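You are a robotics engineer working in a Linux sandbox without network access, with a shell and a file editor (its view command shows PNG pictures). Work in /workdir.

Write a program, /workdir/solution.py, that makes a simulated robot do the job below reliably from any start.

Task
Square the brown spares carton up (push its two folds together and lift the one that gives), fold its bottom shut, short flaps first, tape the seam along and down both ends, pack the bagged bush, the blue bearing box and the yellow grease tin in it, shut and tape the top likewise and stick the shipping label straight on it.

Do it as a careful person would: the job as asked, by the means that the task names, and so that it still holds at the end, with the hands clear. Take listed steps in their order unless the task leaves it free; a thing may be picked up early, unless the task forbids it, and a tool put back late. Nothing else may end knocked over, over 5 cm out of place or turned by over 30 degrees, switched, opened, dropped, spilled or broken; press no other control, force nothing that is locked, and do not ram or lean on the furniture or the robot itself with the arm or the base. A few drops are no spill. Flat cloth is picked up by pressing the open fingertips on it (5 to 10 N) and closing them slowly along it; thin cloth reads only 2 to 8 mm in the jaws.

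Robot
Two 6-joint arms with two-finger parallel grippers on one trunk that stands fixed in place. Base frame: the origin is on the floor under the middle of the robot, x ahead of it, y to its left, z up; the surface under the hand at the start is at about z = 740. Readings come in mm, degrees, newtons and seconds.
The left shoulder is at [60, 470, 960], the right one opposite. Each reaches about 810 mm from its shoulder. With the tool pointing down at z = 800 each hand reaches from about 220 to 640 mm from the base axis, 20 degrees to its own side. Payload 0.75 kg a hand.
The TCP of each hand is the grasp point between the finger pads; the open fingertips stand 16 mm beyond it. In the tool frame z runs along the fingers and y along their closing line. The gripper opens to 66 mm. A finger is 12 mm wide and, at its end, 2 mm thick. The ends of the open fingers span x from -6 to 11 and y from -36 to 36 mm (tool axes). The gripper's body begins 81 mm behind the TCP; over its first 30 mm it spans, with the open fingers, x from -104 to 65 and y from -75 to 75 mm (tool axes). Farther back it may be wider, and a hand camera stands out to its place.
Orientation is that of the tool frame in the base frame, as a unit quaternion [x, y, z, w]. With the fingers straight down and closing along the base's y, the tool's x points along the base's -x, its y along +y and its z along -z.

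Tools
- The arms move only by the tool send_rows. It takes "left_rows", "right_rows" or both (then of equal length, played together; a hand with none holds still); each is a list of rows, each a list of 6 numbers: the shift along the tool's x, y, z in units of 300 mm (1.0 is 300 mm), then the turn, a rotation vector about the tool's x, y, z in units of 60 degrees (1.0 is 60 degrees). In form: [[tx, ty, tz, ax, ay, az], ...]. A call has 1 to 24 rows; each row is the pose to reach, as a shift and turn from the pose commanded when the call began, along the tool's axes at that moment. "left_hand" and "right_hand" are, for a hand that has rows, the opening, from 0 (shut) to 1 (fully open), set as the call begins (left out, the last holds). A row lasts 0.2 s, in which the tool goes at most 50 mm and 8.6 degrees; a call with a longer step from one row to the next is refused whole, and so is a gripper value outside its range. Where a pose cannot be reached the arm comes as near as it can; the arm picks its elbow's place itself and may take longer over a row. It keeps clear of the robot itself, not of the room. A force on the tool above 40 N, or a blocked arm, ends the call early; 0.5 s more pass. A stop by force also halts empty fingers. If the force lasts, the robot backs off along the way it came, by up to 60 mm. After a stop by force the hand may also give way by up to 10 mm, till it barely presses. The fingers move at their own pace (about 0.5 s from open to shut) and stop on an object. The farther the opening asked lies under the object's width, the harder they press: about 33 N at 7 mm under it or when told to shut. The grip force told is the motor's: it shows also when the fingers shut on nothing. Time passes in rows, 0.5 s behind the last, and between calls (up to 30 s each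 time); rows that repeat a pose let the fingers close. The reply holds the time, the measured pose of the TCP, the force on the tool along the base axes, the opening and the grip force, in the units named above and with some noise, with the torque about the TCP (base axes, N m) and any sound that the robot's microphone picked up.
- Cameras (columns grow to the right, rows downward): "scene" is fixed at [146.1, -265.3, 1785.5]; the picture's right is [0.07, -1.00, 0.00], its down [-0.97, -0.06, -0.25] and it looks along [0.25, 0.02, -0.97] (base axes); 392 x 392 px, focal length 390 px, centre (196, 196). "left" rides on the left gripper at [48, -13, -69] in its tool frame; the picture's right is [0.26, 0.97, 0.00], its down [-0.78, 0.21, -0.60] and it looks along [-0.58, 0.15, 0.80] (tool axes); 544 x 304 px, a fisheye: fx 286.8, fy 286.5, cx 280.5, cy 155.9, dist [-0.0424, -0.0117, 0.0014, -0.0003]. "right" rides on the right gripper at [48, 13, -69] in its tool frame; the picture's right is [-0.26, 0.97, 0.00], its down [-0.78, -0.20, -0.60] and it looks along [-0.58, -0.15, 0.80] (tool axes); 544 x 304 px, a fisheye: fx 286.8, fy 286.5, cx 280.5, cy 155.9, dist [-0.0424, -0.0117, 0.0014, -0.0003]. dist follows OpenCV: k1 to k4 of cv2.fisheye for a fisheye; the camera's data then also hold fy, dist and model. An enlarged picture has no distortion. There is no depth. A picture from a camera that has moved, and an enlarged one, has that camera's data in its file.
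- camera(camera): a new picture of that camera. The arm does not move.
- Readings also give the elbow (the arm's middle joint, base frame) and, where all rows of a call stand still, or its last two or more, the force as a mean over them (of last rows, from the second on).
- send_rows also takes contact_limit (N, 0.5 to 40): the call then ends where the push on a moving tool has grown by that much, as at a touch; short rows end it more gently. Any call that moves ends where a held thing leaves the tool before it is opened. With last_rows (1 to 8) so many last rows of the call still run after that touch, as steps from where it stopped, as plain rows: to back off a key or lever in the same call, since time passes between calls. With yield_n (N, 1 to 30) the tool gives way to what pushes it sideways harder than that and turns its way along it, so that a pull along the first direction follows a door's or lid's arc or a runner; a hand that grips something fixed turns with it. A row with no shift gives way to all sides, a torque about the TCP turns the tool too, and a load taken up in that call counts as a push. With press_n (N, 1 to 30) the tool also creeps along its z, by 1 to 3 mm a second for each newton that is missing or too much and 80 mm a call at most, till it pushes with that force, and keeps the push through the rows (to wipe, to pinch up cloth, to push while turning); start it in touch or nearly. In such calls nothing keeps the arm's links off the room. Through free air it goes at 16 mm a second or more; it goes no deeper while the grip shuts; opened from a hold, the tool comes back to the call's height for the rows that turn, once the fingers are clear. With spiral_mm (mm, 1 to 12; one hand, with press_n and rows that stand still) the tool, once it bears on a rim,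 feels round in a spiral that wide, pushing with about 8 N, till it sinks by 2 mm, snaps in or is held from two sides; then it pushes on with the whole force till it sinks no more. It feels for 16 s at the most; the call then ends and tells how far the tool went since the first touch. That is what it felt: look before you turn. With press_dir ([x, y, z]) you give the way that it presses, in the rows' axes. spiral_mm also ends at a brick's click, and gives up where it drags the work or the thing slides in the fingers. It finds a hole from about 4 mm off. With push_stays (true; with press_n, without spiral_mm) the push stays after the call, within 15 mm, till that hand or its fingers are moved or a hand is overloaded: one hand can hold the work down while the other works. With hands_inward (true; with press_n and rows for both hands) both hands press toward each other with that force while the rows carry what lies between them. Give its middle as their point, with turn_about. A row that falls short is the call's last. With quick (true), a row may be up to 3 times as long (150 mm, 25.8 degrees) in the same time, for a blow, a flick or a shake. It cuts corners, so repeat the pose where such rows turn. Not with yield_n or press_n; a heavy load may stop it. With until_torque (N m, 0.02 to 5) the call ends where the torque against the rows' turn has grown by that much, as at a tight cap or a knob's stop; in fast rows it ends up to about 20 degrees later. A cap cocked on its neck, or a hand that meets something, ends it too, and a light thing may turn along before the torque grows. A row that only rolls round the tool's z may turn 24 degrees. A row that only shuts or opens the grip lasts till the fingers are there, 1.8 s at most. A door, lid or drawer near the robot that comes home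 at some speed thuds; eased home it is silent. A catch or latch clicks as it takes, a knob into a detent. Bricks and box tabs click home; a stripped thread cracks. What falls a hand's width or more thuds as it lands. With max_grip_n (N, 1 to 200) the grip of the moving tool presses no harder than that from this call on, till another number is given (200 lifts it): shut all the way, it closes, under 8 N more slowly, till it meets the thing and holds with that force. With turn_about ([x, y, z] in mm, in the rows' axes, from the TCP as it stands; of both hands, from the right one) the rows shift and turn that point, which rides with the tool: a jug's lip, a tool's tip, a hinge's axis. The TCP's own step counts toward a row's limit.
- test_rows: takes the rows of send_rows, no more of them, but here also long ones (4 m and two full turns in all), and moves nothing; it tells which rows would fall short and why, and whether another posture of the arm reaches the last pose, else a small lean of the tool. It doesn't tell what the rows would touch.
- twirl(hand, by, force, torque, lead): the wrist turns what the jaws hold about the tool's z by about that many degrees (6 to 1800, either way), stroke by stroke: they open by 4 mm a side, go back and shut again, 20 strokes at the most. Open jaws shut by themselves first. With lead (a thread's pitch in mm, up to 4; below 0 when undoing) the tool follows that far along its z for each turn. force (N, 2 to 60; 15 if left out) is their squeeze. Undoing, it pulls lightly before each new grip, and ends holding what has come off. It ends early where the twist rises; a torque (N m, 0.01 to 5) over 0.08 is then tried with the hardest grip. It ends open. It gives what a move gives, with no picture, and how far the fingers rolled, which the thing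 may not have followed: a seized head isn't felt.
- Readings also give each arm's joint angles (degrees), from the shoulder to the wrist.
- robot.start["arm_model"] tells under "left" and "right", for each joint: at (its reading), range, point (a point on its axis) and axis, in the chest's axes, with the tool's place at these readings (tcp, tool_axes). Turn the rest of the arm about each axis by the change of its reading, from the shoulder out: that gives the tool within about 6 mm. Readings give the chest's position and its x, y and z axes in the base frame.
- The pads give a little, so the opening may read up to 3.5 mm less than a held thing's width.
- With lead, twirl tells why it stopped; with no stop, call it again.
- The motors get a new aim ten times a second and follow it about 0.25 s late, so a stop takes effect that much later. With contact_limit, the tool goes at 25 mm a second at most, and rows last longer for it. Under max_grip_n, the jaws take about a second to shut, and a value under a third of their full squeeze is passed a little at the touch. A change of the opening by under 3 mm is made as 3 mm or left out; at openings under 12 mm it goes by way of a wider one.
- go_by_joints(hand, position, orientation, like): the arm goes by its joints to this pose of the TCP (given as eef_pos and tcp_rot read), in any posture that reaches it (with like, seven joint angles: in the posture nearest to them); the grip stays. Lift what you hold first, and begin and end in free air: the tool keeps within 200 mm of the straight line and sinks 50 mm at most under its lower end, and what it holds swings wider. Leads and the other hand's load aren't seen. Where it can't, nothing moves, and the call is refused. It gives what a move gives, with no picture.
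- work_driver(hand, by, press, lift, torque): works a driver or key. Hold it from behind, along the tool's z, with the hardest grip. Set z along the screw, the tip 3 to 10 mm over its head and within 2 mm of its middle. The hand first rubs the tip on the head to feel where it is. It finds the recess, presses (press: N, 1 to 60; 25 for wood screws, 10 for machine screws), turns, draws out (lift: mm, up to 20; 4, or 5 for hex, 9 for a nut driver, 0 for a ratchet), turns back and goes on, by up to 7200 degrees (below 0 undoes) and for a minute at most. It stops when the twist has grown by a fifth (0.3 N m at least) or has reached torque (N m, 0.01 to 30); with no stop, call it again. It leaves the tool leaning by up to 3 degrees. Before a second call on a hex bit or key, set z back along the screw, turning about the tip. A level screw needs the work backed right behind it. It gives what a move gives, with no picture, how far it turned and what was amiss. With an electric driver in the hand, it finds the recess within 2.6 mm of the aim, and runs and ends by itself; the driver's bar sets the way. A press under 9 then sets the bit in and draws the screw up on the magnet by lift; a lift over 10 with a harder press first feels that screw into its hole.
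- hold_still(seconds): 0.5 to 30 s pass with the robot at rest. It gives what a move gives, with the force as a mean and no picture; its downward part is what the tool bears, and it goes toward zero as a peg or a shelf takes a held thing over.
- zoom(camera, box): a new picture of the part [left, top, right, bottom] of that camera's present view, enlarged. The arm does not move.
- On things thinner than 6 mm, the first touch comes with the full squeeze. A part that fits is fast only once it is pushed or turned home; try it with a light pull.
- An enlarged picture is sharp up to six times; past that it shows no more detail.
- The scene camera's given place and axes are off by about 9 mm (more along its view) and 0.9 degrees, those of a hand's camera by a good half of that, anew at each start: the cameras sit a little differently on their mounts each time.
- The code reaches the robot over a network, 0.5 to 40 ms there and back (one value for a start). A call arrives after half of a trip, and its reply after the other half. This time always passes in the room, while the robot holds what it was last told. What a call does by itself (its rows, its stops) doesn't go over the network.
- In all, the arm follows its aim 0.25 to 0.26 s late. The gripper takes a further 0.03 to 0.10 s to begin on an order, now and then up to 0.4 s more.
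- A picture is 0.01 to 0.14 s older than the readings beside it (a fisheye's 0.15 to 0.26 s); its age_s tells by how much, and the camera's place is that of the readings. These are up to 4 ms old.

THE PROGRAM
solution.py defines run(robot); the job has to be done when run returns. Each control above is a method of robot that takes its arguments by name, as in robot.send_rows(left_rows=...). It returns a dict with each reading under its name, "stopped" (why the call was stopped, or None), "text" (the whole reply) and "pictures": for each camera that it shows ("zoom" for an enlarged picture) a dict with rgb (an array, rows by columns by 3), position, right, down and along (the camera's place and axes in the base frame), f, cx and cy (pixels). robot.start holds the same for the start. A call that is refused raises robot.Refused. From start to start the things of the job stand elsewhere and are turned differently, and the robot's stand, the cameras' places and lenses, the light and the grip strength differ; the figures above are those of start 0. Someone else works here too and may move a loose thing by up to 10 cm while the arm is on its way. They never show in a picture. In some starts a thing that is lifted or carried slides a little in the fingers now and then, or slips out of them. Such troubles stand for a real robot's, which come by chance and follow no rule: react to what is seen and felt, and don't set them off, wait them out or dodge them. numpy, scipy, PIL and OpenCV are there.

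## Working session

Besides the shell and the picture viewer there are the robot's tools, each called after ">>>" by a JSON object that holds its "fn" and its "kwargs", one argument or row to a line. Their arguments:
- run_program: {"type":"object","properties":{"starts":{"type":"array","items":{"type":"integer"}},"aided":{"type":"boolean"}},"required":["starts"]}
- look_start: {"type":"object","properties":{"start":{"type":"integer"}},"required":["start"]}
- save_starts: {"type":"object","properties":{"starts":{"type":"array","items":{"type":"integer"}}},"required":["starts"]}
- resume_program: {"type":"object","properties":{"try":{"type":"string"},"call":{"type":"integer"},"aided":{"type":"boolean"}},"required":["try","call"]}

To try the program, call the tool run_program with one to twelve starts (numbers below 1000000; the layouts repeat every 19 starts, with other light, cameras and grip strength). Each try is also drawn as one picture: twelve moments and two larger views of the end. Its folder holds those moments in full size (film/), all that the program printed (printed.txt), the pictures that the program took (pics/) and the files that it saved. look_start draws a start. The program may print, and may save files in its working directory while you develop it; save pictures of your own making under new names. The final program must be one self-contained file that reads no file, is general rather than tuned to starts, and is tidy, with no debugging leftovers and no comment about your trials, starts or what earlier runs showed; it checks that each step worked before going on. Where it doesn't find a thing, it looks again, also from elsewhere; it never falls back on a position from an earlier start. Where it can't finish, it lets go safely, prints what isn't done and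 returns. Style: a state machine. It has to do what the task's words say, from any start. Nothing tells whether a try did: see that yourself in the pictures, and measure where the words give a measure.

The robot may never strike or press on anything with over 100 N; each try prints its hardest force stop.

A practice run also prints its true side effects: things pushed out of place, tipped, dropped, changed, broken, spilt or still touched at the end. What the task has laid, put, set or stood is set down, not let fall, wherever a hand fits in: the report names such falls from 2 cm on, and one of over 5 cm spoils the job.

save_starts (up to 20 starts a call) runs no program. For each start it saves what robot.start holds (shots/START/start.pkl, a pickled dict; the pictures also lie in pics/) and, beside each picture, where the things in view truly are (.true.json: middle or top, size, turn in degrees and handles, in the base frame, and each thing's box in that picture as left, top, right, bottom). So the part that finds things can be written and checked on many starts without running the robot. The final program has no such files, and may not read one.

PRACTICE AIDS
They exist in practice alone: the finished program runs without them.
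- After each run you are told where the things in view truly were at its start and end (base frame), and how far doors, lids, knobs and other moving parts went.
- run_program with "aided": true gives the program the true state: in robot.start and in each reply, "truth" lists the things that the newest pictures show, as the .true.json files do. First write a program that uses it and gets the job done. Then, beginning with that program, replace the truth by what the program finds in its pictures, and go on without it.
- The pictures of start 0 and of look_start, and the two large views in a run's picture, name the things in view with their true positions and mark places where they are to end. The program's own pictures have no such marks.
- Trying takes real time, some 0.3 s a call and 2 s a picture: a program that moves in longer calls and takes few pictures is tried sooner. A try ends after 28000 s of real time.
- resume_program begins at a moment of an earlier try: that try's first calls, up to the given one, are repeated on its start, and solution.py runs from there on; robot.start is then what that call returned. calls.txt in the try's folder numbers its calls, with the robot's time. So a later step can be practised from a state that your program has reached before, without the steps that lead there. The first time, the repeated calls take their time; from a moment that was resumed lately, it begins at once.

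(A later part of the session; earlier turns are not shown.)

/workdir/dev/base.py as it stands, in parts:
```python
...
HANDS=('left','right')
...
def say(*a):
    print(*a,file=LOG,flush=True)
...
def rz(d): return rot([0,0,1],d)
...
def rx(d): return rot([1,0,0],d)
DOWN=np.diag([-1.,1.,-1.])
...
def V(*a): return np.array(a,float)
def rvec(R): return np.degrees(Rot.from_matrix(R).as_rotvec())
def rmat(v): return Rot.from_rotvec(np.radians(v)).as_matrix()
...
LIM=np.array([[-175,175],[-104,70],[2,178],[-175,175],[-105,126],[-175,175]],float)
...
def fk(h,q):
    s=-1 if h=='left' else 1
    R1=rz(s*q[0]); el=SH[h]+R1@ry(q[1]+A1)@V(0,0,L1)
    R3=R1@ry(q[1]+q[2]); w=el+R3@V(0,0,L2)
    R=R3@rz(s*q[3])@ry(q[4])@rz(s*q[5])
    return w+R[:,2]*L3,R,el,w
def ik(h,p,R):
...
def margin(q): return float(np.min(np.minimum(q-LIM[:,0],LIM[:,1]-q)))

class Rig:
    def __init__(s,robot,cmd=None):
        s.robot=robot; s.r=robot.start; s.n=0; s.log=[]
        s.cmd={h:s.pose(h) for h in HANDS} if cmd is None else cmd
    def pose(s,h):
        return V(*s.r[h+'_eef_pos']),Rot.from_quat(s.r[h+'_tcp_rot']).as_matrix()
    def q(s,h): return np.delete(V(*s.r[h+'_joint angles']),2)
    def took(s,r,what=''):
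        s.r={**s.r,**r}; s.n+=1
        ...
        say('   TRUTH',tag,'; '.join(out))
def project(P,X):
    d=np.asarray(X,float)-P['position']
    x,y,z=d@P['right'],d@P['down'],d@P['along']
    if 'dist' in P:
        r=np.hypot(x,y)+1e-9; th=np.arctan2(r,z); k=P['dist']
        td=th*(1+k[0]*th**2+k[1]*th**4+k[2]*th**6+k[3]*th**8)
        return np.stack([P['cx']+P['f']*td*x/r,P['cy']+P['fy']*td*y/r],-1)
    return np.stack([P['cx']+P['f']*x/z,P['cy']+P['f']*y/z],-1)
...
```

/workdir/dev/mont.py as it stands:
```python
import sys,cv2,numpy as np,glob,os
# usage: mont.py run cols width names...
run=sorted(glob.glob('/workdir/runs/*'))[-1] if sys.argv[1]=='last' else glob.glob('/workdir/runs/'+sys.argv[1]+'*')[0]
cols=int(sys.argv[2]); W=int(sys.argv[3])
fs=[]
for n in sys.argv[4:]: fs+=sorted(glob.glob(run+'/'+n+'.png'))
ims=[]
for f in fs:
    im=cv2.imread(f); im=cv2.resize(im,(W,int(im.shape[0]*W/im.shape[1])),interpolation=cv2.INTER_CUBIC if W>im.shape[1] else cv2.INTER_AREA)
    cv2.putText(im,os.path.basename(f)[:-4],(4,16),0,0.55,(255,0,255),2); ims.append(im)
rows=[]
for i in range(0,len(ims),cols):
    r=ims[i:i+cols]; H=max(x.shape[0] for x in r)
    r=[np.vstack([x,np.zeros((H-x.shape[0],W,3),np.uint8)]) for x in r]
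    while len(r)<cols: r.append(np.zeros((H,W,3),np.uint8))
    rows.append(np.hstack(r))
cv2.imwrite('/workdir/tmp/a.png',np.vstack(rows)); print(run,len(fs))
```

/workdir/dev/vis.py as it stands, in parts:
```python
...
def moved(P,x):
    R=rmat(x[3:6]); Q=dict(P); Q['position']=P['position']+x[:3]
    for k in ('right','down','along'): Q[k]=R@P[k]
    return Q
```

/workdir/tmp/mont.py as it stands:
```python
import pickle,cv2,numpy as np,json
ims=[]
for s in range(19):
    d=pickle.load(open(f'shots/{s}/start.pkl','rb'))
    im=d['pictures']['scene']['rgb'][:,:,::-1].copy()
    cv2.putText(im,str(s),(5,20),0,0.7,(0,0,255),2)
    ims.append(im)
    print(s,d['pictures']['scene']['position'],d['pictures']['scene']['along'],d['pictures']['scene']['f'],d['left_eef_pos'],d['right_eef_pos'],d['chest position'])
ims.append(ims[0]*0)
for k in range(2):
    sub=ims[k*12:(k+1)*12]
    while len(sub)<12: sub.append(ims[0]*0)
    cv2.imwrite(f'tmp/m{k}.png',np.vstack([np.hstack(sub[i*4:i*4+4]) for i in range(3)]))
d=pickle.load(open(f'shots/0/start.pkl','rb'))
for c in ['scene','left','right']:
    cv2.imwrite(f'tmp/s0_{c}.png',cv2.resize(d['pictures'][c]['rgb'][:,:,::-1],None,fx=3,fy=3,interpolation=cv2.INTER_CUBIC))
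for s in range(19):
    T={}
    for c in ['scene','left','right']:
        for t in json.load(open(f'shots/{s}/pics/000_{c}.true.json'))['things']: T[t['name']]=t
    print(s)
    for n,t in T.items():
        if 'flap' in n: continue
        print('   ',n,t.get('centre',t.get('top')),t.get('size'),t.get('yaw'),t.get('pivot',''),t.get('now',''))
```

```bash
cd /workdir; python3 - <<'E'
s=open('dev/base.py').read()
a=s.index('class Rig:'); b=s.index('def project(')
new='''FRICTION=V(0.08,0.74,0.42,0.16,0.2,0.16)
def sag(q):
    s=np.sin(np.radians([q[1]+A1,q[1]+q[2]])); t=fk('right',np.r_[0,q[1:]])[1][0,2]
    return V(0,1.1*s[0]+0.42*s[1]+0.4*t,0.38*s[1]+0.35*t,0,0,0)
class Stuck(Exception): pass
class Arm:
    def __init__(s,h,q):
        s.h=h; s.dq=np.zeros(6); s.shift=np.zeros(3); s.cam=np.zeros(6)
        s.read=q; s.goal=q.copy(); s.sent=q-0; s.way=np.zeros(6); s.trim=np.zeros(6)
    def at(s,q):
        p,R,_,_=fk(s.h,q+s.dq); return p+s.shift,R
    def solve(s,p,R,near=None):
        S=[q-s.dq for q in ik(s.h,p-s.shift,R)]
        if near is None: S=[q for q in S if q[4]>0]
        else: S.sort(key=lambda q:np.abs(q-near).sum())
        return S[0] if S and margin(S[0])>1.5 else None
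    @property
    def pose(s): return s.at(s.read)
    @property
    def aim(s): return s.at(s.goal)
class Rig:
    def __init__(s,robot):
        s.robot=robot; s.r=robot.start; s.n=0
        s.arm={h:Arm(h,s.q(h)) for h in HANDS}; s.scene=robot.start['pictures']['scene']; s.fix=np.zeros(6); s.truth=None
    def __getstate__(s):
        d=dict(s.__dict__); d.pop('robot'); d['r']={k:v for k,v in s.r.items() if k not in('pictures','truth')}; d['scene']={k:v for k,v in s.scene.items() if k!='rgb'}; return d
    def save(s,name):
        pickle.dump(s,open('ck_'+name+'.pkl','wb')); say('CHECKPOINT',name,'call',s.n)
    def q(s,h): return np.delete(V(*s.r[h+'_joint angles']),2)
    def pose(s,h): return s.arm[h].pose
    def took(s,r):
        s.r={**s.r,**r}; s.n+=1
        for h in HANDS: s.arm[h].read=s.q(h)
        return r
    def show(s,tag='',hands=HANDS):
        for h in hands:
            p,R=s.arm[h].pose; c,C=s.arm[h].aim
            say(f'#{s.n} {tag} {h[0]} p',p.round(),'e',p-c,rvec(R@C.T),'F',s.r[h+'_force'],'w',s.r[h+'_grip_width'],'q',s.q(h).round().astype(int))
    def move(s,left=None,right=None,lh=None,rh=None,step=40,turn=7,**kw):
        ways={h:w for h,w in (('left',left),('right',right)) if w is not None}
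        for h in ways:
            if isinstance(ways[h],tuple): ways[h]=[ways[h]]
        n=max(len(w) for w in ways.values())
        for h in ways: ways[h]=[s.arm[h].aim]+list(ways[h])+[ways[h][-1]]*(n-len(ways[h]))
        Q={h:[s.arm[h].goal] for h in ways}
        for i in range(n):
            k=1
            for h,w in ways.items():
                k=max(k,int(np.ceil(np.linalg.norm(w[i+1][0]-w[i][0])/step)),int(np.ceil(np.linalg.norm(rvec(w[i][1].T@w[i+1][1]))/turn)))
            for h,w in ways.items():
                v=rvec(w[i][1].T@w[i+1][1])
                for j in range(1,k+1):
                    p,R=w[i][0]+(w[i+1][0]-w[i][0])*j/k,w[i][1]@rmat(v*j/k)
                    q=s.arm[h].solve(p,R,Q[h][-1])
                    if q is None: raise Stuck(f'{h} cannot reach {p} {R[:,2]*100} {ik(h,p,R)}')
                    Q[h].append(q)
        return s.play({h:Q[h][1:] for h in Q},lh,rh,**kw)
    def play(s,Q,lh=None,rh=None,**kw):
        N=len(next(iter(Q.values())))
        for a in range(0,N,24):
            args=dict(kw)
            for h in Q:
                A=s.arm[h]; c,C,_,_=fk(h,A.sent); rows=[]
                for q in Q[h][a:a+24]:
                    A.way=np.clip(A.way+(q-A.goal)*2,-1,1); A.goal=q
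                    A.sent=np.clip(q-sag(q)+A.way*FRICTION+A.trim,LIM[:,0]+.3,LIM[:,1]-.3)
                    p,R,_,_=fk(h,A.sent)
                    rows.append([float(x) for x in np.r_[C.T@(p-c)/300,rvec(C.T@R)/60]])
                args[h+'_rows']=rows
            if lh is not None: args['left_hand']=lh
            if rh is not None: args['right_hand']=rh
            r=s.took(s.robot.send_rows(**args))
            if r['stopped']:
                say('STOP',s.n,r['stopped'])
                for h in Q:
                    A=s.arm[h]; A.goal=A.read.copy(); A.sent=A.read-sag(A.read); A.way*=0
                return r
        return r
    def joints(s,h,p,R,near=None):
        A=s.arm[h]; q=A.solve(p,R,near)
        if q is None: raise Stuck(f'{h} cannot reach {p} {ik(h,p,R)}')
        way=np.clip((q-A.goal)*2,-1,1); sent=q-sag(q)+way*FRICTION
        p,R,_,_=fk(h,sent)
        r=s.took(s.robot.go_by_joints(hand=h,position=[float(x) for x in p],orientation=[float(x) for x in Rot.from_matrix(R).as_quat()],like=[float(x) for x in np.insert(sent,2,0)]))
        A.goal,A.sent,A.way=q,sent,way
        return r
    def grip(s,h,v,n=3,**kw):
        return s.play({h:[s.arm[h].goal]*n},**{h[0]+'h':v},**kw)
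    def place(s,c,P):
        if c=='scene': return moved(P,s.fix)
        A=s.arm[c]; p0,R0,_,_=fk(c,A.read); p1,R1=A.pose; Q=dict(P)
        Q['position']=p1+R1@(R0.T@(P['position']-p0)+A.cam[:3])
        for k in ('right','down','along'): Q[k]=R1@rmat(A.cam[3:])@R0.T@P[k]
        return Q
    def keep(s,p,name):
        if name: cv2.imwrite(name+'.png',p['rgb'][:,:,::-1]); pickle.dump((p,s.truth,{h:s.pose(h) for h in HANDS}),open(name+'.pkl','wb'))
        return p
    def cam(s,c,name=None):
        r=s.robot.camera(camera=c); s.n+=1; s.truth=r.get('truth')
        return s.keep(s.place(c,r['pictures'][c]),name)
    def zoom(s,c,box,name=None):
        r=s.robot.zoom(camera=c,box=[float(b) for b in box]); s.n+=1; s.truth=r.get('truth')
        return s.keep(s.place(c,r['pictures']['zoom']),name)
    def look(s,at,size,name=None):
        P=moved(s.scene,s.fix)
        u=project(P,V(*at)); d=np.dot(V(*at)-P['position'],P['along']); k=size/2*P['f']/d
        k=min(k,195)
        u=np.clip(u,k,392-k)
        return s.zoom('scene',[u[0]-k,u[1]-k,u[0]+k,u[1]+k],name)
    def tr(s,tag=''):
        out=[]
        for t in sorted(s.truth or [],key=lambda t:t['name']):
            n=t['name'].replace('brown spares ','').replace('carton ','')
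            if 'now' in t: out.append(''.join(w[0] for w in n.split())+f"={t['now']:.0f}")
            elif n in('carton',) or 'tape' in n: out.append(f"{n}@{V(*t['centre']).astype(int)} y{t.get('yaw')} t{t.get('tilt')}")
        say('   TRUTH',tag,' '.join(out))
def tip(t,R): return (V(*t)-R[:,2]*16,R)
'''
open('dev/base.py','w').write(s[:a]+new+s[b:])
E
cat > dev/mk.sh <<'E'
#!/bin/bash
# mk.sh exp.py [checkpoint.pkl]
cd /workdir; cat dev/base.py dev/vis.py dev/known.py > solution.py
if [ -n "$2" ]; then echo "CK='$(base64 -w0 $2)'" >> solution.py; else echo "CK=None" >> solution.py; fi
cat $1 >> solution.py; python3 -m py_compile solution.py
E
cat > dev/known.py <<'E'
import base64,traceback,io,sys
KNOWN={7:({'left':([-2.5,-1.2,1.2,7.7,-1.6,1.1],[0.8,3,0,0,0.1,0]),'right':([0.4,-0.5,0.8,-0.8,-1.0,2.5],[-1.7,-2.2,-0.3,0.4,0.2,0])},[0,-18.3,10.2,1.2,0.9,0.2]),
13:({'left':([-0.9,1.2,-1.7,0.7,2.8,-0.2],[-2.9,5.5,6.5,-0.3,0.8,0]),'right':([-0.8,0.1,-0.2,0.8,1,-1.2],[1.6,1.2,-0.9,0.1,-0.2,0])},[-16.5,-31.1,-17.2,0.7,0.4,0.4])}
class U(pickle.Unpickler):
    def find_class(s,m,n): return globals()[n] if n in('Rig','Arm') else super().find_class(m,n)
def begin(robot,start):
    g=Rig.__new__(Rig)
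    if CK:
        d=pickle.loads(base64.b64decode(CK)); arms=d.pop('arm'); g.__dict__.update(d); g.robot=robot; g.arm={}
        for h in HANDS: g.arm[h]=Arm.__new__(Arm); g.arm[h].__dict__.update(arms[h])
        return g
    g=Rig(robot); k,f=KNOWN[start]; g.fix=V(*f)
    for h in HANDS: g.arm[h].dq=V(*k[h][0]); g.arm[h].cam=V(*k[h][1])
    return g
def _save(s,name):
    d=s.__getstate__(); d['arm']={h:dict(s.arm[h].__dict__) for h in HANDS}
    pickle.dump(d,open('ck_'+name+'.pkl','wb')); say('CHECKPOINT',name,'call',s.n)
Rig.save=_save
def run(robot):
    try: main(robot)
    except Exception: say(traceback.format_exc()); print('EXC')
E
cat > dev/e4.py <<'E'
def main(robot):
    g=begin(robot,13)
    X=370; A=-25; B=-265; C=-435
    def RL(a): return rx(-a)@rz(-90)@DOWN
    def RR(a): return rx(a)@rz(90)@DOWN
    g.move(left=tip((X,A+30,880),RL(25)),right=tip((X,C-30,880),RR(30)),lh=0.8,rh=0.8); g.show()
    g.move(left=tip((X,A+20,765),RL(25)),right=tip((X,C-20,765),RR(30))); g.show()
    for z in (750,745,740,735):
        g.move(left=tip((X,A+20,z),RL(25)),right=tip((X,C-20,z),RR(30))); g.show(z)
    g.look((X,-230,780),640,'s0'); g.tr()
    g.save('down')
    for k in (8,2,-4):
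        g.move(left=tip((X,A+k,740),RL(25)),right=tip((X,C-k,740),RR(30)),step=6); g.show(k)
    g.look((X,-230,780),640,'s1'); g.tr()
    def st(phi):
        sh=-(phi/90)*50
        return tip((X,A-3+sh,742),RL(25+min(phi,90)/90*22)),tip((X,B+sh-170*np.cos(np.radians(phi))+3+6*np.sin(np.radians(phi)),740+170*np.sin(np.radians(phi))-phi/90*25),RR(30+phi/90*25))
    last=0
    for phi in (10,25,45,70,90):
        W=[st(p) for p in np.linspace(last,phi,6)[1:]]; last=phi
        g.move(left=[w[0] for w in W],right=[w[1] for w in W]); g.show(phi)
        g.look((X,-230,800),640,f's2_{phi}'); g.tr()
    g.save('sq')
    p,R=g.arm['right'].aim
    g.move(right=(p+V(0,-150,20),R),step=15); g.show()
    g.look((X,-230,800),640,f's3'); g.tr()
    g.robot.hold_still(seconds=5)
    g.look((X,-230,800),640,f's4'); g.tr()
E
dev/mk.sh dev/e4.py; cat > dev/rep.sh <<'E'
#!/bin/bash
cd /workdir; R=$(ls -d runs/* | tail -1); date; cat $R/log.txt | cut -c1-${CUT:-220}; [ -n "$1" ] && python3 dev/mont.py last "$@"
E
chmod +x dev/rep.sh
```

```text
(no output)
```

>>> {"fn": "run_program", "kwargs": {
  "starts": [13],
  "aided": true
}}

```text
start 13: the program ran to its end; ended at 27 s after 25 calls; force stops 0; side effects: spares carton left is still touched; picture: runs/006_start13/film.png
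truly, at the start (base frame, mm): brown spares carton middle [370.0, -145.0, 742.0], turned -90.0 degrees; bagged bush middle [369.0, 117.0, 760.0], turned 138.0 degrees; brown spares carton inside top [325.0, -145.0, 828.0], turned -90.0 degrees; blue bearing box middle [284.0, 238.0, 751.0], turned -159.0 degrees; yellow grease tin middle [261.0, 49.0, 755.0], turned -103.0 degrees; shipping label middle [500.0, 80.0, 815.0], turned -90.0 degrees; label feeder middle [526.0, 80.0, 777.0], turned -90.0 degrees; brown spares carton left bottom flap middle [280.0, -110.0, 749.0], turned to 0.0 degrees (shut 90.0, open 0.0); brown spares carton left wall middle [370.0, -110.0, 749.0], turned to 2.0 degrees (shut 90.0, open 0.0); brown spares carton front bottom flap middle [276.0, -145.0, 742.0], turned to 0.0 degrees (shut 90.0, open 0.0); brown spares carton left top flap middle [460.0, -110.0, 749.0], turned to 0.0 degrees (shut 90.0, open 0.0); brown spares carton back bottom flap middle [276.0, -315.0, 752.0], turned to 0.0 degrees (shut 90.0, open 0.0); brown spares carton back wall middle [370.0, -315.0, 752.0], turned to 178.0 degrees (shut 90.0, open 0.0); brown spares carton front top flap middle [464.0, -145.0, 742.0], turned to 0.0 degrees (shut 90.0, open 0.0); brown spares carton back top flap middle [464.0, -315.0, 752.0], turned to 0.0 degrees (shut 90.0, open 0.0)
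truly, at the end (base frame, mm): brown spares carton middle [371.0, -131.0, 742.0], turned -90.0 degrees; bagged bush middle [369.0, 117.0, 760.0], turned 138.0 degrees; brown spares carton inside top [326.0, -131.0, 828.0], turned -90.0 degrees; blue bearing box middle [284.0, 238.0, 751.0], turned -159.0 degrees; yellow grease tin middle [261.0, 49.0, 755.0], turned -103.0 degrees; shipping label middle [500.0, 80.0, 815.0], turned -90.0 degrees; brown spares carton left wall middle [371.0, -96.0, 749.0], turned to 2.0 degrees (shut 90.0, open 0.0); brown spares carton left top flap middle [461.0, -97.0, 749.0], turned to 0.0 degrees (shut 90.0, open 0.0); brown spares carton left bottom flap middle [281.0, -95.0, 749.0], turned to 0.0 degrees (shut 90.0, open 0.0); brown spares carton front top flap middle [464.0, -132.0, 742.0], turned to 0.0 degrees (shut 90.0, open 0.0); brown spares carton front bottom flap middle [277.0, -131.0, 742.0], turned to 0.0 degrees (shut 90.0, open 0.0); red tape gun middle [404.0, -572.0, 769.0], turned 7.0 degrees; brown spares carton right wall middle [369.0, -336.0, 745.0], turned to 2.0 degrees (shut 90.0, open 0.0); label feeder middle [526.0, 80.0, 777.0], turned -90.0 degrees; brown spares carton right top flap middle [459.0, -337.0, 745.0], turned to -0.0 degrees (shut 90.0, open 0.0); brown spares carton back wall middle [369.0, -301.0, 752.0], turned to 178.0 degrees (shut 90.0, open 0.0)
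truly, parts that move: brown spares carton left bottom flap turns from 90 (shut) to 0 (open) degrees: 0 at the start, 0 to 0 on the way, 0 at the end; brown spares carton left wall turns from 90 (shut) to 0 (open) degrees: 2 at the start, 2 to 2 on the way, 2 at the end; brown spares carton front bottom flap turns from 90 (shut) to 0 (open) degrees: 0 at the start, 0 to 0 on the way, 0 at the end; brown spares carton left top flap turns from 90 (shut) to 0 (open) degrees: 0 at the start, 0 to 0 on the way, 0 at the end; brown spares carton back bottom flap turns from 90 (shut) to 0 (open) degrees: 0 at the start, 0 to 0 on the way, 0 at the end; brown spares carton back wall turns from 90 (shut) to 0 (open) degrees: 178 at the start, 178 to 178 on the way, 178 at the end; brown spares carton front top flap turns from 90 (shut) to 0 (open) degrees: 0 at the start, 0 to 0 on the way, 0 at the end; brown spares carton back top flap turns from 90 (shut) to 0 (open) degrees: 0 at the start, 0 to 0 on the way, 0 at the end
```

```bash
cd /workdir; dev/rep.sh 4 390 's*'
```

```text
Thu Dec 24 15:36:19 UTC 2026
#1  l p [373.   8. 908.] e [ 3.3 -3.8 13.6] [-0.9 -1.1 -0.1] F [-0.1, 1.1, 0.5] w 52.9 q [ 51  29  81  19  48 -50]
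#1  r p [ 371. -470.  896.] e [0.5 3.4 2.5] [ 0.7 -0.4 -0. ] F [-2.5, 1.1, 0.3] w 52.9 q [ -17    6  122   32   65 -124]
#2  l p [373.  -3. 796.] e [ 2.7 -4.7 16.7] [-1.2 -1.   0. ] F [0.5, 0.7, 1.3] w 52.9 q [ 52  41  84  25  34 -57]
#2  r p [ 372. -459.  782.] e [1.7 4.  2.9] [ 0.7 -0.6 -0.2] F [0.1, -0.5, 1.5] w 52.9 q [ -16   23  127   41   46 -139]
#3 750 l p [371.  -2. 779.] e [ 1.2 -3.8 14.2] [-0.7 -0.8 -0.1] F [-1.0, 0.7, 0.4] w 52.9 q [ 52  43  84  26  33 -58]
#3 750 r p [ 371. -457.  767.] e [1.3 6.3 3.6] [ 0.9 -1.   0.5] F [-1.0, 1.3, 5.0] w 52.6 q [ -15   26  127   43   45 -142]
#4 745 l p [371.  -2. 772.] e [ 0.5 -3.3 12.9] [-0.6 -0.7 -0.1] F [-2.0, 2.4, 1.4] w 52.9 q [ 52  43  84  26  33 -58]
#4 745 r p [ 371. -455.  763.] e [1.  7.9 4.3] [ 1.  -1.2  1.1] F [-4.5, 1.7, 11.8] w 52.4 q [ -15   26  127   44   44 -143]
#5 740 l p [370.  -2. 768.] e [ 0.5 -3.5 13.2] [-0.6 -0.6 -0.1] F [-1.2, 1.9, 1.2] w 52.9 q [ 52  44  84  27  32 -59]
#5 740 r p [ 374. -456.  762.] e [3.6 7.3 8.2] [ 1.1 -2.2  1.6] F [-8.5, 0.6, 20.7] w 51.8 q [ -15   27  127   45   44 -145]
#6 735 l p [371.  -2. 762.] e [ 0.6 -3.7 12.3] [-0.5 -0.5 -0.1] F [-1.6, 2.6, 1.2] w 52.9 q [ 52  45  83  27  32 -59]
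#6 735 r p [ 377. -456.  761.] e [ 6.6  6.6 12.1] [ 1.  -3.1  2.1] F [-9.2, 1.8, 26.5] w 51.8 q [ -15   27  127   45   43 -146]
   TRUTH  carton@[ 370 -145  742] y-90.0 t0 bbf=0 btf=0 bw=178 fbf=0 ftf=0 lbf=0 ltf=0 lw=2 red tape gun@[ 403 -565  773] y9.0 t9
CHECKPOINT down call 7
#8 8 l p [375. -14. 768.] e [ 5.2 -4.  13.7] [-0.7 -1.   0.1] F [-3.5, 3.8, 0.4] w 52.9 q [ 53  46  80  25  33 -56]
#8 8 r p [ 375. -448.  760.] e [5.5 3.5 6.1] [ 0.4 -1.5 -0.2] F [0.1, -0.5, -0.2] w 52.9 q [ -13   27  127   46   42 -142]
#9 2 l p [374. -20. 768.] e [ 4.2 -4.  13.9] [-0.7 -1.   0.1] F [-1.0, 3.0, 0.2] w 52.9 q [ 53  46  78  24  34 -55]
#9 2 r p [ 375. -441.  759.] e [4.7 3.8 5.4] [ 0.4 -1.2 -0.2] F [2.2, 0.0, -0.6] w 52.9 q [ -12   27  128   46   42 -142]
#10 -4 l p [374. -27. 769.] e [ 4.2 -4.9 14.1] [-0.6 -1.1 -0. ] F [-2.8, 2.4, 0.9] w 52.9 q [ 54  47  76  23  35 -54]
#10 -4 r p [ 375. -436.  759.] e [4.7 2.6 5.4] [ 0.5 -1.1 -0.6] F [1.7, -0.9, 2.5] w 52.9 q [ -12   26  128   47   41 -142]
   TRUTH  carton@[ 371 -132  742] y-91.0 t0 bbf=0 btf=0 bw=178 fbf=0 ftf=0 lbf=0 ltf=0 lw=2 red tape gun@[ 404 -572  769] y7.0 t0
#12 10 l p [371. -32. 768.] e [ 0.8 -6.2 11.9] [-0.6 -0.8 -0.3] F [0.1, -1.8, -0.2] w 52.9 q [ 54  47  78  28  33 -58]
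#12 10 r p [ 369. -437.  783.] e [-0.6  6.   2.4] [ 0.6 -0.2  0.2] F [0.0, 0.5, -2.4] w 52.9 q [ -13   23  128   45   47 -140]
   TRUTH  carton@[ 371 -131  742] y-90.0 t0 bbf=0 btf=0 bw=178 fbf=0 ftf=0 lbf=0 ltf=0 lw=2 red tape gun@[ 404 -572  769] y7.0 t0
#14 25 l p [372. -39. 770.] e [ 2.4 -5.7 13.8] [-0.8 -1.1 -0.4] F [-0.1, -0.9, 1.5] w 52.9 q [ 53  48  78  34  30 -64]
#14 25 r p [ 372. -434.  820.] e [1.5 3.5 2.7] [ 0.5 -0.6  0.2] F [0.5, -0.1, -2.0] w 52.9 q [ -14   18  127   45   54 -138]
   TRUTH  carton@[ 371 -131  742] y-90.0 t0 bbf=0 btf=0 bw=178 fbf=0 ftf=0 lbf=0 ltf=0 lw=2 red tape gun@[ 404 -572  769] y7.0 t0
#16 45 l p [374. -49. 770.] e [ 3.9 -5.2 14.7] [-1.  -1.2 -0.4] F [0.3, 0.5, 1.7] w 52.9 q [ 53  48  79  46  27 -75]
#16 45 r p [ 372. -412.  862.] e [1.8 1.7 2.8] [ 0.5 -0.8 -0.2] F [1.3, 0.2, -1.6] w 52.9 q [ -13   13  127   48   62 -135]
   TRUTH  carton@[ 371 -131  742] y-90.0 t0 bbf=0 btf=0 bw=178 fbf=0 ftf=0 lbf=0 ltf=0 lw=2 red tape gun@[ 404 -572  769] y7.0 t0
#18 70 l p [373. -61. 767.] e [ 2.9 -4.6 12.8] [-0.6 -1.  -0.2] F [-0.6, 0.4, 0.6] w 52.9 q [ 53  50  80  60  25 -88]
#18 70 r p [ 370. -364.  892.] e [-0.1  1.4  1.7] [ 0.6 -0.6 -0.3] F [1.9, -0.6, -0.2] w 52.9 q [  -8   10  128   56   65 -133]
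   TRUTH  carton@[ 371 -131  742] y-90.0 t0 bbf=0 btf=0 bw=178 fbf=0 ftf=0 lbf=0 ltf=0 lw=2 red tape gun@[ 404 -572  769] y7.0 t0
#20 90 l p [375. -71. 769.] e [ 4.8 -5.  15.9] [-0.8 -1.2  0.1] F [0.1, 0.9, 0.9] w 52.9 q [  52   51   80   73   25 -100]
#20 90 r p [ 370. -317.  897.] e [0.1 2.3 2.5] [ 0.5 -0.6  0.1] F [0.4, -0.7, 0.9] w 52.9 q [  -1   12  129   64   64 -135]
   TRUTH  carton@[ 371 -131  742] y-90.0 t0 bbf=0 btf=0 bw=178 fbf=0 ftf=0 lbf=0 ltf=0 lw=2 red tape gun@[ 404 -572  769] y7.0 t0
CHECKPOINT sq call 21
#22  l p [374. -71. 766.] e [ 4.2 -4.3 13.4] [-0.9 -1.1 -0.2] F [-1.0, -0.3, 0.3] w 52.9 q [  52   51   80   74   25 -101]
#22  r p [ 370. -466.  916.] e [0.3 3.3 1.4] [ 1.  -0.3  0.1] F [-2.1, 0.7, 0.7] w 52.9 q [ -27   14  120   47   82 -139]
   TRUTH  carton@[ 371 -131  742] y-90.0 t0 bbf=0 btf=0 bw=178 fbf=0 ftf=0 lbf=0 ltf=0 lw=2 red tape gun@[ 404 -572  769] y7.0 t0
   TRUTH  carton@[ 371 -131  742] y-90.0 t0 bbf=0 btf=0 bw=178 fbf=0 ftf=0 lbf=0 ltf=0 lw=2 red tape gun@[ 404 -572  769] y7.0 t0
/workdir/runs/006_start13 9
```

View /workdir/tmp/a.png

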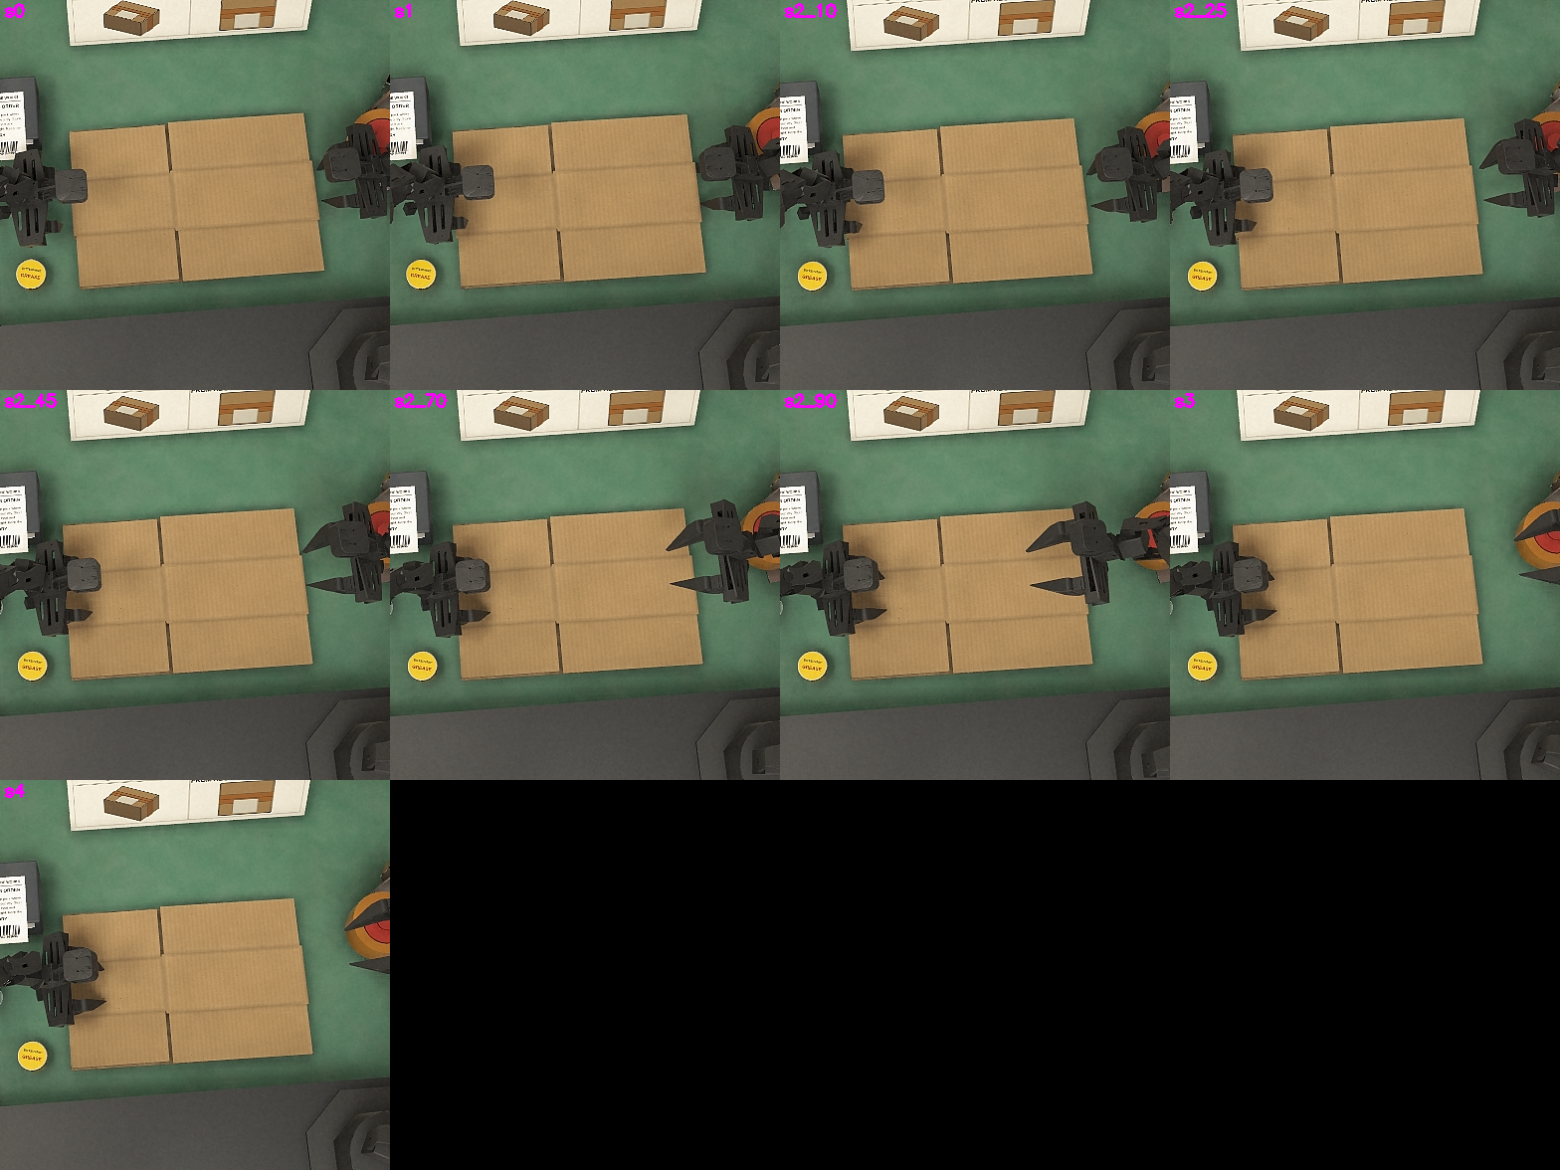

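```bash
cd /workdir; cat > dev/e4.py <<'E'
def main(robot):
    g=begin(robot,13)
    X=370; A=-25; B=-265; C=-435
    def RL(a): return rx(-a)@rz(-90)@DOWN
    def RR(a): return rx(a)@rz(90)@DOWN
    g.joints('left',*tip((X,A+30,880),RL(15))); g.joints('right',*tip((X,C-20,880),RR(10))); g.show()
    g.move(left=tip((X,A+15,765),RL(15)),right=tip((X,C-15,765),RR(10)),lh=0.8,rh=0.8); g.show()
    for z in (748,743,738):
        g.move(left=tip((X,A+15,z),RL(15)),right=tip((X,C-15,z),RR(10))); g.show(z)
    for k in (4,-1,-5):
        g.move(left=tip((X,A+k,738),RL(15)),right=tip((X,C-k,740),RR(10)),step=6); g.show(k)
    g.look((X,-230,780),640,'s1'); g.tr()
    def st(phi):
        sh=-(phi/90)*50
        return tip((X,A-4+sh+phi/90*8,739),RL(15+min(phi,90)/90*30)),tip((X,B+sh-170*np.cos(np.radians(phi))+5-4*np.sin(np.radians(phi)),738+170*np.sin(np.radians(phi))-phi/90*20),RR(10+phi/90*45))
    last=0
    for phi in (10,25,45,70,90):
        W=[st(p) for p in np.linspace(last,phi,6)[1:]]; last=phi
        g.move(left=[w[0] for w in W],right=[w[1] for w in W]); g.show(phi)
        g.look((X,-230,800),640,f's2_{phi}'); g.tr()
    g.save('sq')
    p,R=g.arm['right'].aim
    g.move(right=(p+V(0,-150,20),R),step=15); g.show()
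    g.look((X,-230,800),640,f's3'); g.tr()
    g.robot.hold_still(seconds=5)
    g.look((X,-230,800),640,f's4'); g.tr()
E
dev/mk.sh dev/e4.py
```

```text
(no output)
```

>>> {"fn": "run_program", "kwargs": {
  "starts": [13],
  "aided": true
}}

```text
start 13: the program ran to its end; ended at 27 s after 24 calls; force stops 1, the hardest at 47 N; side effects: spares carton left is still touched; picture: runs/007_start13/film.png
truly, at the start (base frame, mm): brown spares carton middle [370.0, -145.0, 742.0], turned -90.0 degrees; bagged bush middle [369.0, 117.0, 760.0], turned 138.0 degrees; brown spares carton inside top [325.0, -145.0, 828.0], turned -90.0 degrees; blue bearing box middle [284.0, 238.0, 751.0], turned -159.0 degrees; yellow grease tin middle [261.0, 49.0, 755.0], turned -103.0 degrees; shipping label middle [500.0, 80.0, 815.0], turned -90.0 degrees; label feeder middle [526.0, 80.0, 777.0], turned -90.0 degrees; brown spares carton left bottom flap middle [280.0, -110.0, 749.0], turned to 0.0 degrees (shut 90.0, open 0.0); brown spares carton left wall middle [370.0, -110.0, 749.0], turned to 2.0 degrees (shut 90.0, open 0.0); brown spares carton front bottom flap middle [276.0, -145.0, 742.0], turned to 0.0 degrees (shut 90.0, open 0.0); brown spares carton left top flap middle [460.0, -110.0, 749.0], turned to 0.0 degrees (shut 90.0, open 0.0); brown spares carton back bottom flap middle [276.0, -315.0, 752.0], turned to 0.0 degrees (shut 90.0, open 0.0); brown spares carton back wall middle [370.0, -315.0, 752.0], turned to 178.0 degrees (shut 90.0, open 0.0); brown spares carton front top flap middle [464.0, -145.0, 742.0], turned to 0.0 degrees (shut 90.0, open 0.0); brown spares carton back top flap middle [464.0, -315.0, 752.0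], turned to 0.0 degrees (shut 90.0, open 0.0)
truly, at the end (base frame, mm): brown spares carton middle [380.0, -184.0, 742.0], turned -89.0 degrees; bagged bush middle [369.0, 117.0, 760.0], turned 138.0 degrees; brown spares carton inside top [336.0, -184.0, 828.0], turned -89.0 degrees; blue bearing box middle [284.0, 238.0, 751.0], turned -159.0 degrees; yellow grease tin middle [261.0, 49.0, 755.0], turned -103.0 degrees; shipping label middle [500.0, 80.0, 815.0], turned -90.0 degrees; brown spares carton left wall middle [380.0, -148.0, 751.0], turned to 3.9 degrees (shut 90.0, open 0.0); brown spares carton left bottom flap middle [290.0, -150.0, 751.0], turned to 0.0 degrees (shut 90.0, open 0.0); brown spares carton left top flap middle [470.0, -147.0, 751.0], turned to 0.0 degrees (shut 90.0, open 0.0); brown spares carton front bottom flap middle [286.0, -185.0, 742.0], turned to 0.1 degrees (shut 90.0, open 0.0); brown spares carton front top flap middle [474.0, -183.0, 742.0], turned to 0.0 degrees (shut 90.0, open 0.0); red tape gun middle [399.0, -566.0, 769.0], turned 10.0 degrees; brown spares carton right wall middle [383.0, -389.0, 748.0], turned to 3.9 degrees (shut 90.0, open 0.0); brown spares carton back wall middle [382.0, -353.0, 757.0], turned to 176.1 degrees (shut 90.0, open 0.0); brown spares carton right bottom flap middle [293.0, -390.0, 748.0], turned to -0.1 degrees (shut 90.0, open 0.0); label feeder middle [526.0, 80.0, 777.0], turned -90.0 degrees
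truly, parts that move: brown spares carton left bottom flap turns from 90 (shut) to 0 (open) degrees: 0 at the start, 0 to 0 on the way, 0 at the end; brown spares carton left wall turns from 90 (shut) to 0 (open) degrees: 2 at the start, 2 to 20.9 on the way, 3.9 at the end; brown spares carton front bottom flap turns from 90 (shut) to 0 (open) degrees: 0 at the start, 0 to 0.1 on the way, 0.1 at the end; brown spares carton left top flap turns from 90 (shut) to 0 (open) degrees: 0 at the start, 0 to 0 on the way, 0 at the end; brown spares carton back bottom flap turns from 90 (shut) to 0 (open) degrees: 0 at the start, 0 to 0 on the way, 0 at the end; brown spares carton back wall turns from 90 (shut) to 0 (open) degrees: 178 at the start, 159.1 to 178 on the way, 176.1 at the end; brown spares carton front top flap turns from 90 (shut) to 0 (open) degrees: 0 at the start, 0 to 0 on the way, 0 at the end; brown spares carton back top flap turns from 90 (shut) to 0 (open) degrees: 0 at the start, 0 to 0 on the way, 0 at the end
```

```bash
cd /workdir; dev/rep.sh 4 390 's*'
```

```text
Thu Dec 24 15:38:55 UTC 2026
#2  l p [371.   9. 898.] e [ 0.6 -0.4  2.6] [-0.4 -0.2  0.1] F [-1.6, 3.2, 0.6] w 66.1 q [ 54  34  71  10  60 -41]
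#2  r p [ 370. -457.  896.] e [-0.3  0.4  0.2] [-0.1  0.1  0.3] F [2.1, 0.3, -0.1] w 66.1 q [  -3    0  124   11   57 -100]
#3  l p [368.  -3. 779.] e [-1.6  2.5 -1.5] [ 0.1  0.1 -0.1] F [-2.4, 1.9, 0.5] w 52.9 q [ 55  46  74  11  46 -43]
#3  r p [ 371. -454.  782.] e [ 1.5 -1.1  1. ] [-0.3  0.2 -0.2] F [1.1, -0.6, 1.1] w 52.9 q [  -2   17  129   16   34 -106]
#4 748 l p [369.  -4. 762.] e [-1.5  1.8 -1.7] [-0.   0.1 -0. ] F [-1.5, 2.8, 1.0] w 52.9 q [ 55  48  74  12  44 -43]
#4 748 r p [ 372. -453.  764.] e [ 1.7 -0.   0.3] [-0.3  0.2 -0.2] F [2.1, -0.3, 0.7] w 52.9 q [  -2   20  129   18   31 -107]
#5 743 l p [369.  -4. 758.] e [-1.4  2.  -0.4] [-0.   0.1 -0.1] F [-1.4, 2.7, 0.1] w 52.9 q [ 55  49  74  12  44 -44]
#5 743 r p [ 371. -452.  759.] e [ 1.   0.7 -0.1] [-0.3  0.1 -0.1] F [1.1, -0.8, 1.5] w 52.9 q [  -2   21  130   18   30 -108]
#6 738 l p [369.  -4. 753.] e [-1.4  1.8 -0. ] [ 0.   0.2 -0. ] F [-2.6, 4.3, 2.1] w 52.9 q [ 55  49  73  12  44 -44]
#6 738 r p [ 371. -452.  757.] e [1.2 0.7 3.6] [-0.1 -0.1 -0.1] F [-6.2, -1.4, 20.1] w 51.8 q [  -2   22  130   19   30 -109]
#7 4 l p [371. -17. 757.] e [ 0.8 -0.   3.1] [-0.4 -0.1 -0.1] F [-2.8, 3.7, 1.2] w 52.9 q [ 55  51  69  11  46 -42]
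#7 4 r p [ 372. -451.  758.] e [ 2.  -9.7  1.8] [-0.3 -0.1 -2.2] F [-4.5, -5.5, 12.5] w 51.8 q [  -2   22  130   19   29 -106]
#8 -1 l p [372. -20. 756.] e [2.2 1.8 2.8] [-0.2 -0.  -0. ] F [-3.2, 4.3, 0.8] w 52.9 q [ 55  52  68  11  46 -42]
#8 -1 r p [ 372. -451.  758.] e [  2.1 -13.8   2.1] [-0.3 -0.  -3.3] F [-3.2, -9.6, 14.2] w 52.1 q [  -2   21  130   19   29 -105]
#9 -5 l p [374. -23. 756.] e [3.6 3.  2.1] [-0.1 -0.1  0. ] F [-2.7, 5.0, 1.1] w 52.9 q [ 56  52  66  11  47 -42]
#9 -5 r p [ 372. -450.  758.] e [  2.2 -17.2   2. ] [-0.5  0.  -3.7] F [-4.7, -10.7, 14.1] w 51.8 q [  -2   21  130   18   29 -104]
   TRUTH  carton@[ 371 -148  742] y-90.0 t0 bbf=0 btf=0 bw=178 fbf=0 ftf=0 lbf=0 ltf=0 lw=2 red tape gun@[ 399 -566  769] y10.0 t0
#11 10 l p [378. -21. 755.] e [7.5 7.6 0.8] [ 0.8 -0.4 -0.4] F [1.2, 5.5, 3.9] w 53.5 q [ 55  51  69  13  44 -45]
#11 10 r p [ 369. -445.  780.] e [-1.3 -7.6 -0.5] [-0.5  0.1 -1.2] F [0.9, -5.5, -2.2] w 53.2 q [  -4   18  130   24   35 -113]
   TRUTH  carton@[ 373 -146  748] y-91.0 t3 bbf=0 btf=0 bw=178 fbf=0 ftf=0 lbf=0 ltf=0 lw=2 red tape gun@[ 399 -566  769] y10.0 t0
#13 25 l p [381. -24. 755.] e [10.7 10.1  1.6] [ 0.9 -0.5 -0.4] F [1.6, 6.3, 3.5] w 53.5 q [ 54  50  72  20  38 -51]
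#13 25 r p [ 372. -446.  820.] e [  2.5 -10.1   0.8] [-1.  -0.3 -1.4] F [0.5, -5.5, -1.4] w 53.2 q [  -8   13  128   30   45 -119]
   TRUTH  carton@[ 376 -150  761] y-91.0 t9 bbf=0 btf=0 bw=178 fbf=0 ftf=0 lbf=0 ltf=0 lw=2 red tape gun@[ 399 -566  769] y10.0 t0
#15 45 l p [385. -25. 755.] e [15.  16.7  2.2] [ 1.5 -0.7 -0.7] F [-5.3, 18.9, 11.1] w 53.8 q [ 52  50  76  30  33 -62]
#15 45 r p [ 374. -440.  862.] e [  4.  -23.7   0.5] [-2.  -1.2 -1.5] F [-0.6, -16.8, 2.7] w 53.2 q [ -12    9  127   36   55 -125]
   TRUTH  carton@[ 379 -149  775] y-92.0 t15 bbf=0 btf=0 bw=178 fbf=0 ftf=0 lbf=0 ltf=0 lw=2 red tape gun@[ 399 -566  769] y10.0 t0
STOP 17 stopped in row 5 (left hand): the force on the tool passed its limit at 47 N (the readings are from after the stop); the commanded pose is now the measured one
#17 70 l p [390. -26. 756.] e [0. 0. 0.] [0. 0. 0.] F [0.2, 0.5, 4.7] w 54.9 q [ 50  49  79  40  30 -71]
#17 70 r p [ 376. -435.  883.] e [0. 0. 0.] [0. 0. 0.] F [-0.4, 0.2, -0.2] w 52.9 q [ -14    7  126   41   60 -128]
   TRUTH  carton@[ 384 -156  763] y-92.0 t10 bbf=-0 btf=-0 bw=159 fbf=0 ftf=-0 lbf=0 ltf=0 lw=21 rbf=-0
#19 90 l p [379. -55. 755.] e [8.6 4.4 4.9] [-0.2 -0.8  0.2] F [1.3, 4.0, 8.0] w 55.7 q [ 51  51  81  70  25 -99]
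#19 90 r p [ 370. -329.  892.] e [ 0.4 -1.9 -4.7] [-0.4  0.1 -0. ] F [0.8, -0.4, 1.7] w 52.9 q [  -3   12  129   62   65 -135]
   TRUTH  carton@[ 380 -184  742] y-89.0 t0 bbf=0 btf=0 bw=176 fbf=0 ftf=0 lbf=0 ltf=0 lw=4 red tape gun@[ 399 -566  769] y10.0 t0
CHECKPOINT sq call 20
#21  l p [378. -55. 755.] e [8.3 4.4 4.8] [-0.3 -0.3  0.7] F [1.0, 3.3, 10.4] w 55.4 q [ 51  51  81  70  25 -98]
#21  r p [ 370. -477.  912.] e [ 0.2  0.  -5.2] [-0.1 -0.  -0. ] F [-2.3, 1.9, 0.7] w 52.9 q [ -28   15  118   45   83 -139]
   TRUTH  carton@[ 380 -184  742] y-89.0 t0 bbf=0 btf=0 bw=176 fbf=0 ftf=0 lbf=0 ltf=0 lw=4 red tape gun@[ 399 -566  769] y10.0 t0
   TRUTH  carton@[ 380 -184  742] y-89.0 t0 bbf=0 btf=0 bw=176 fbf=0 ftf=0 lbf=0 ltf=0 lw=4 red tape gun@[ 399 -566  769] y10.0 t0
/workdir/runs/007_start13 8
```

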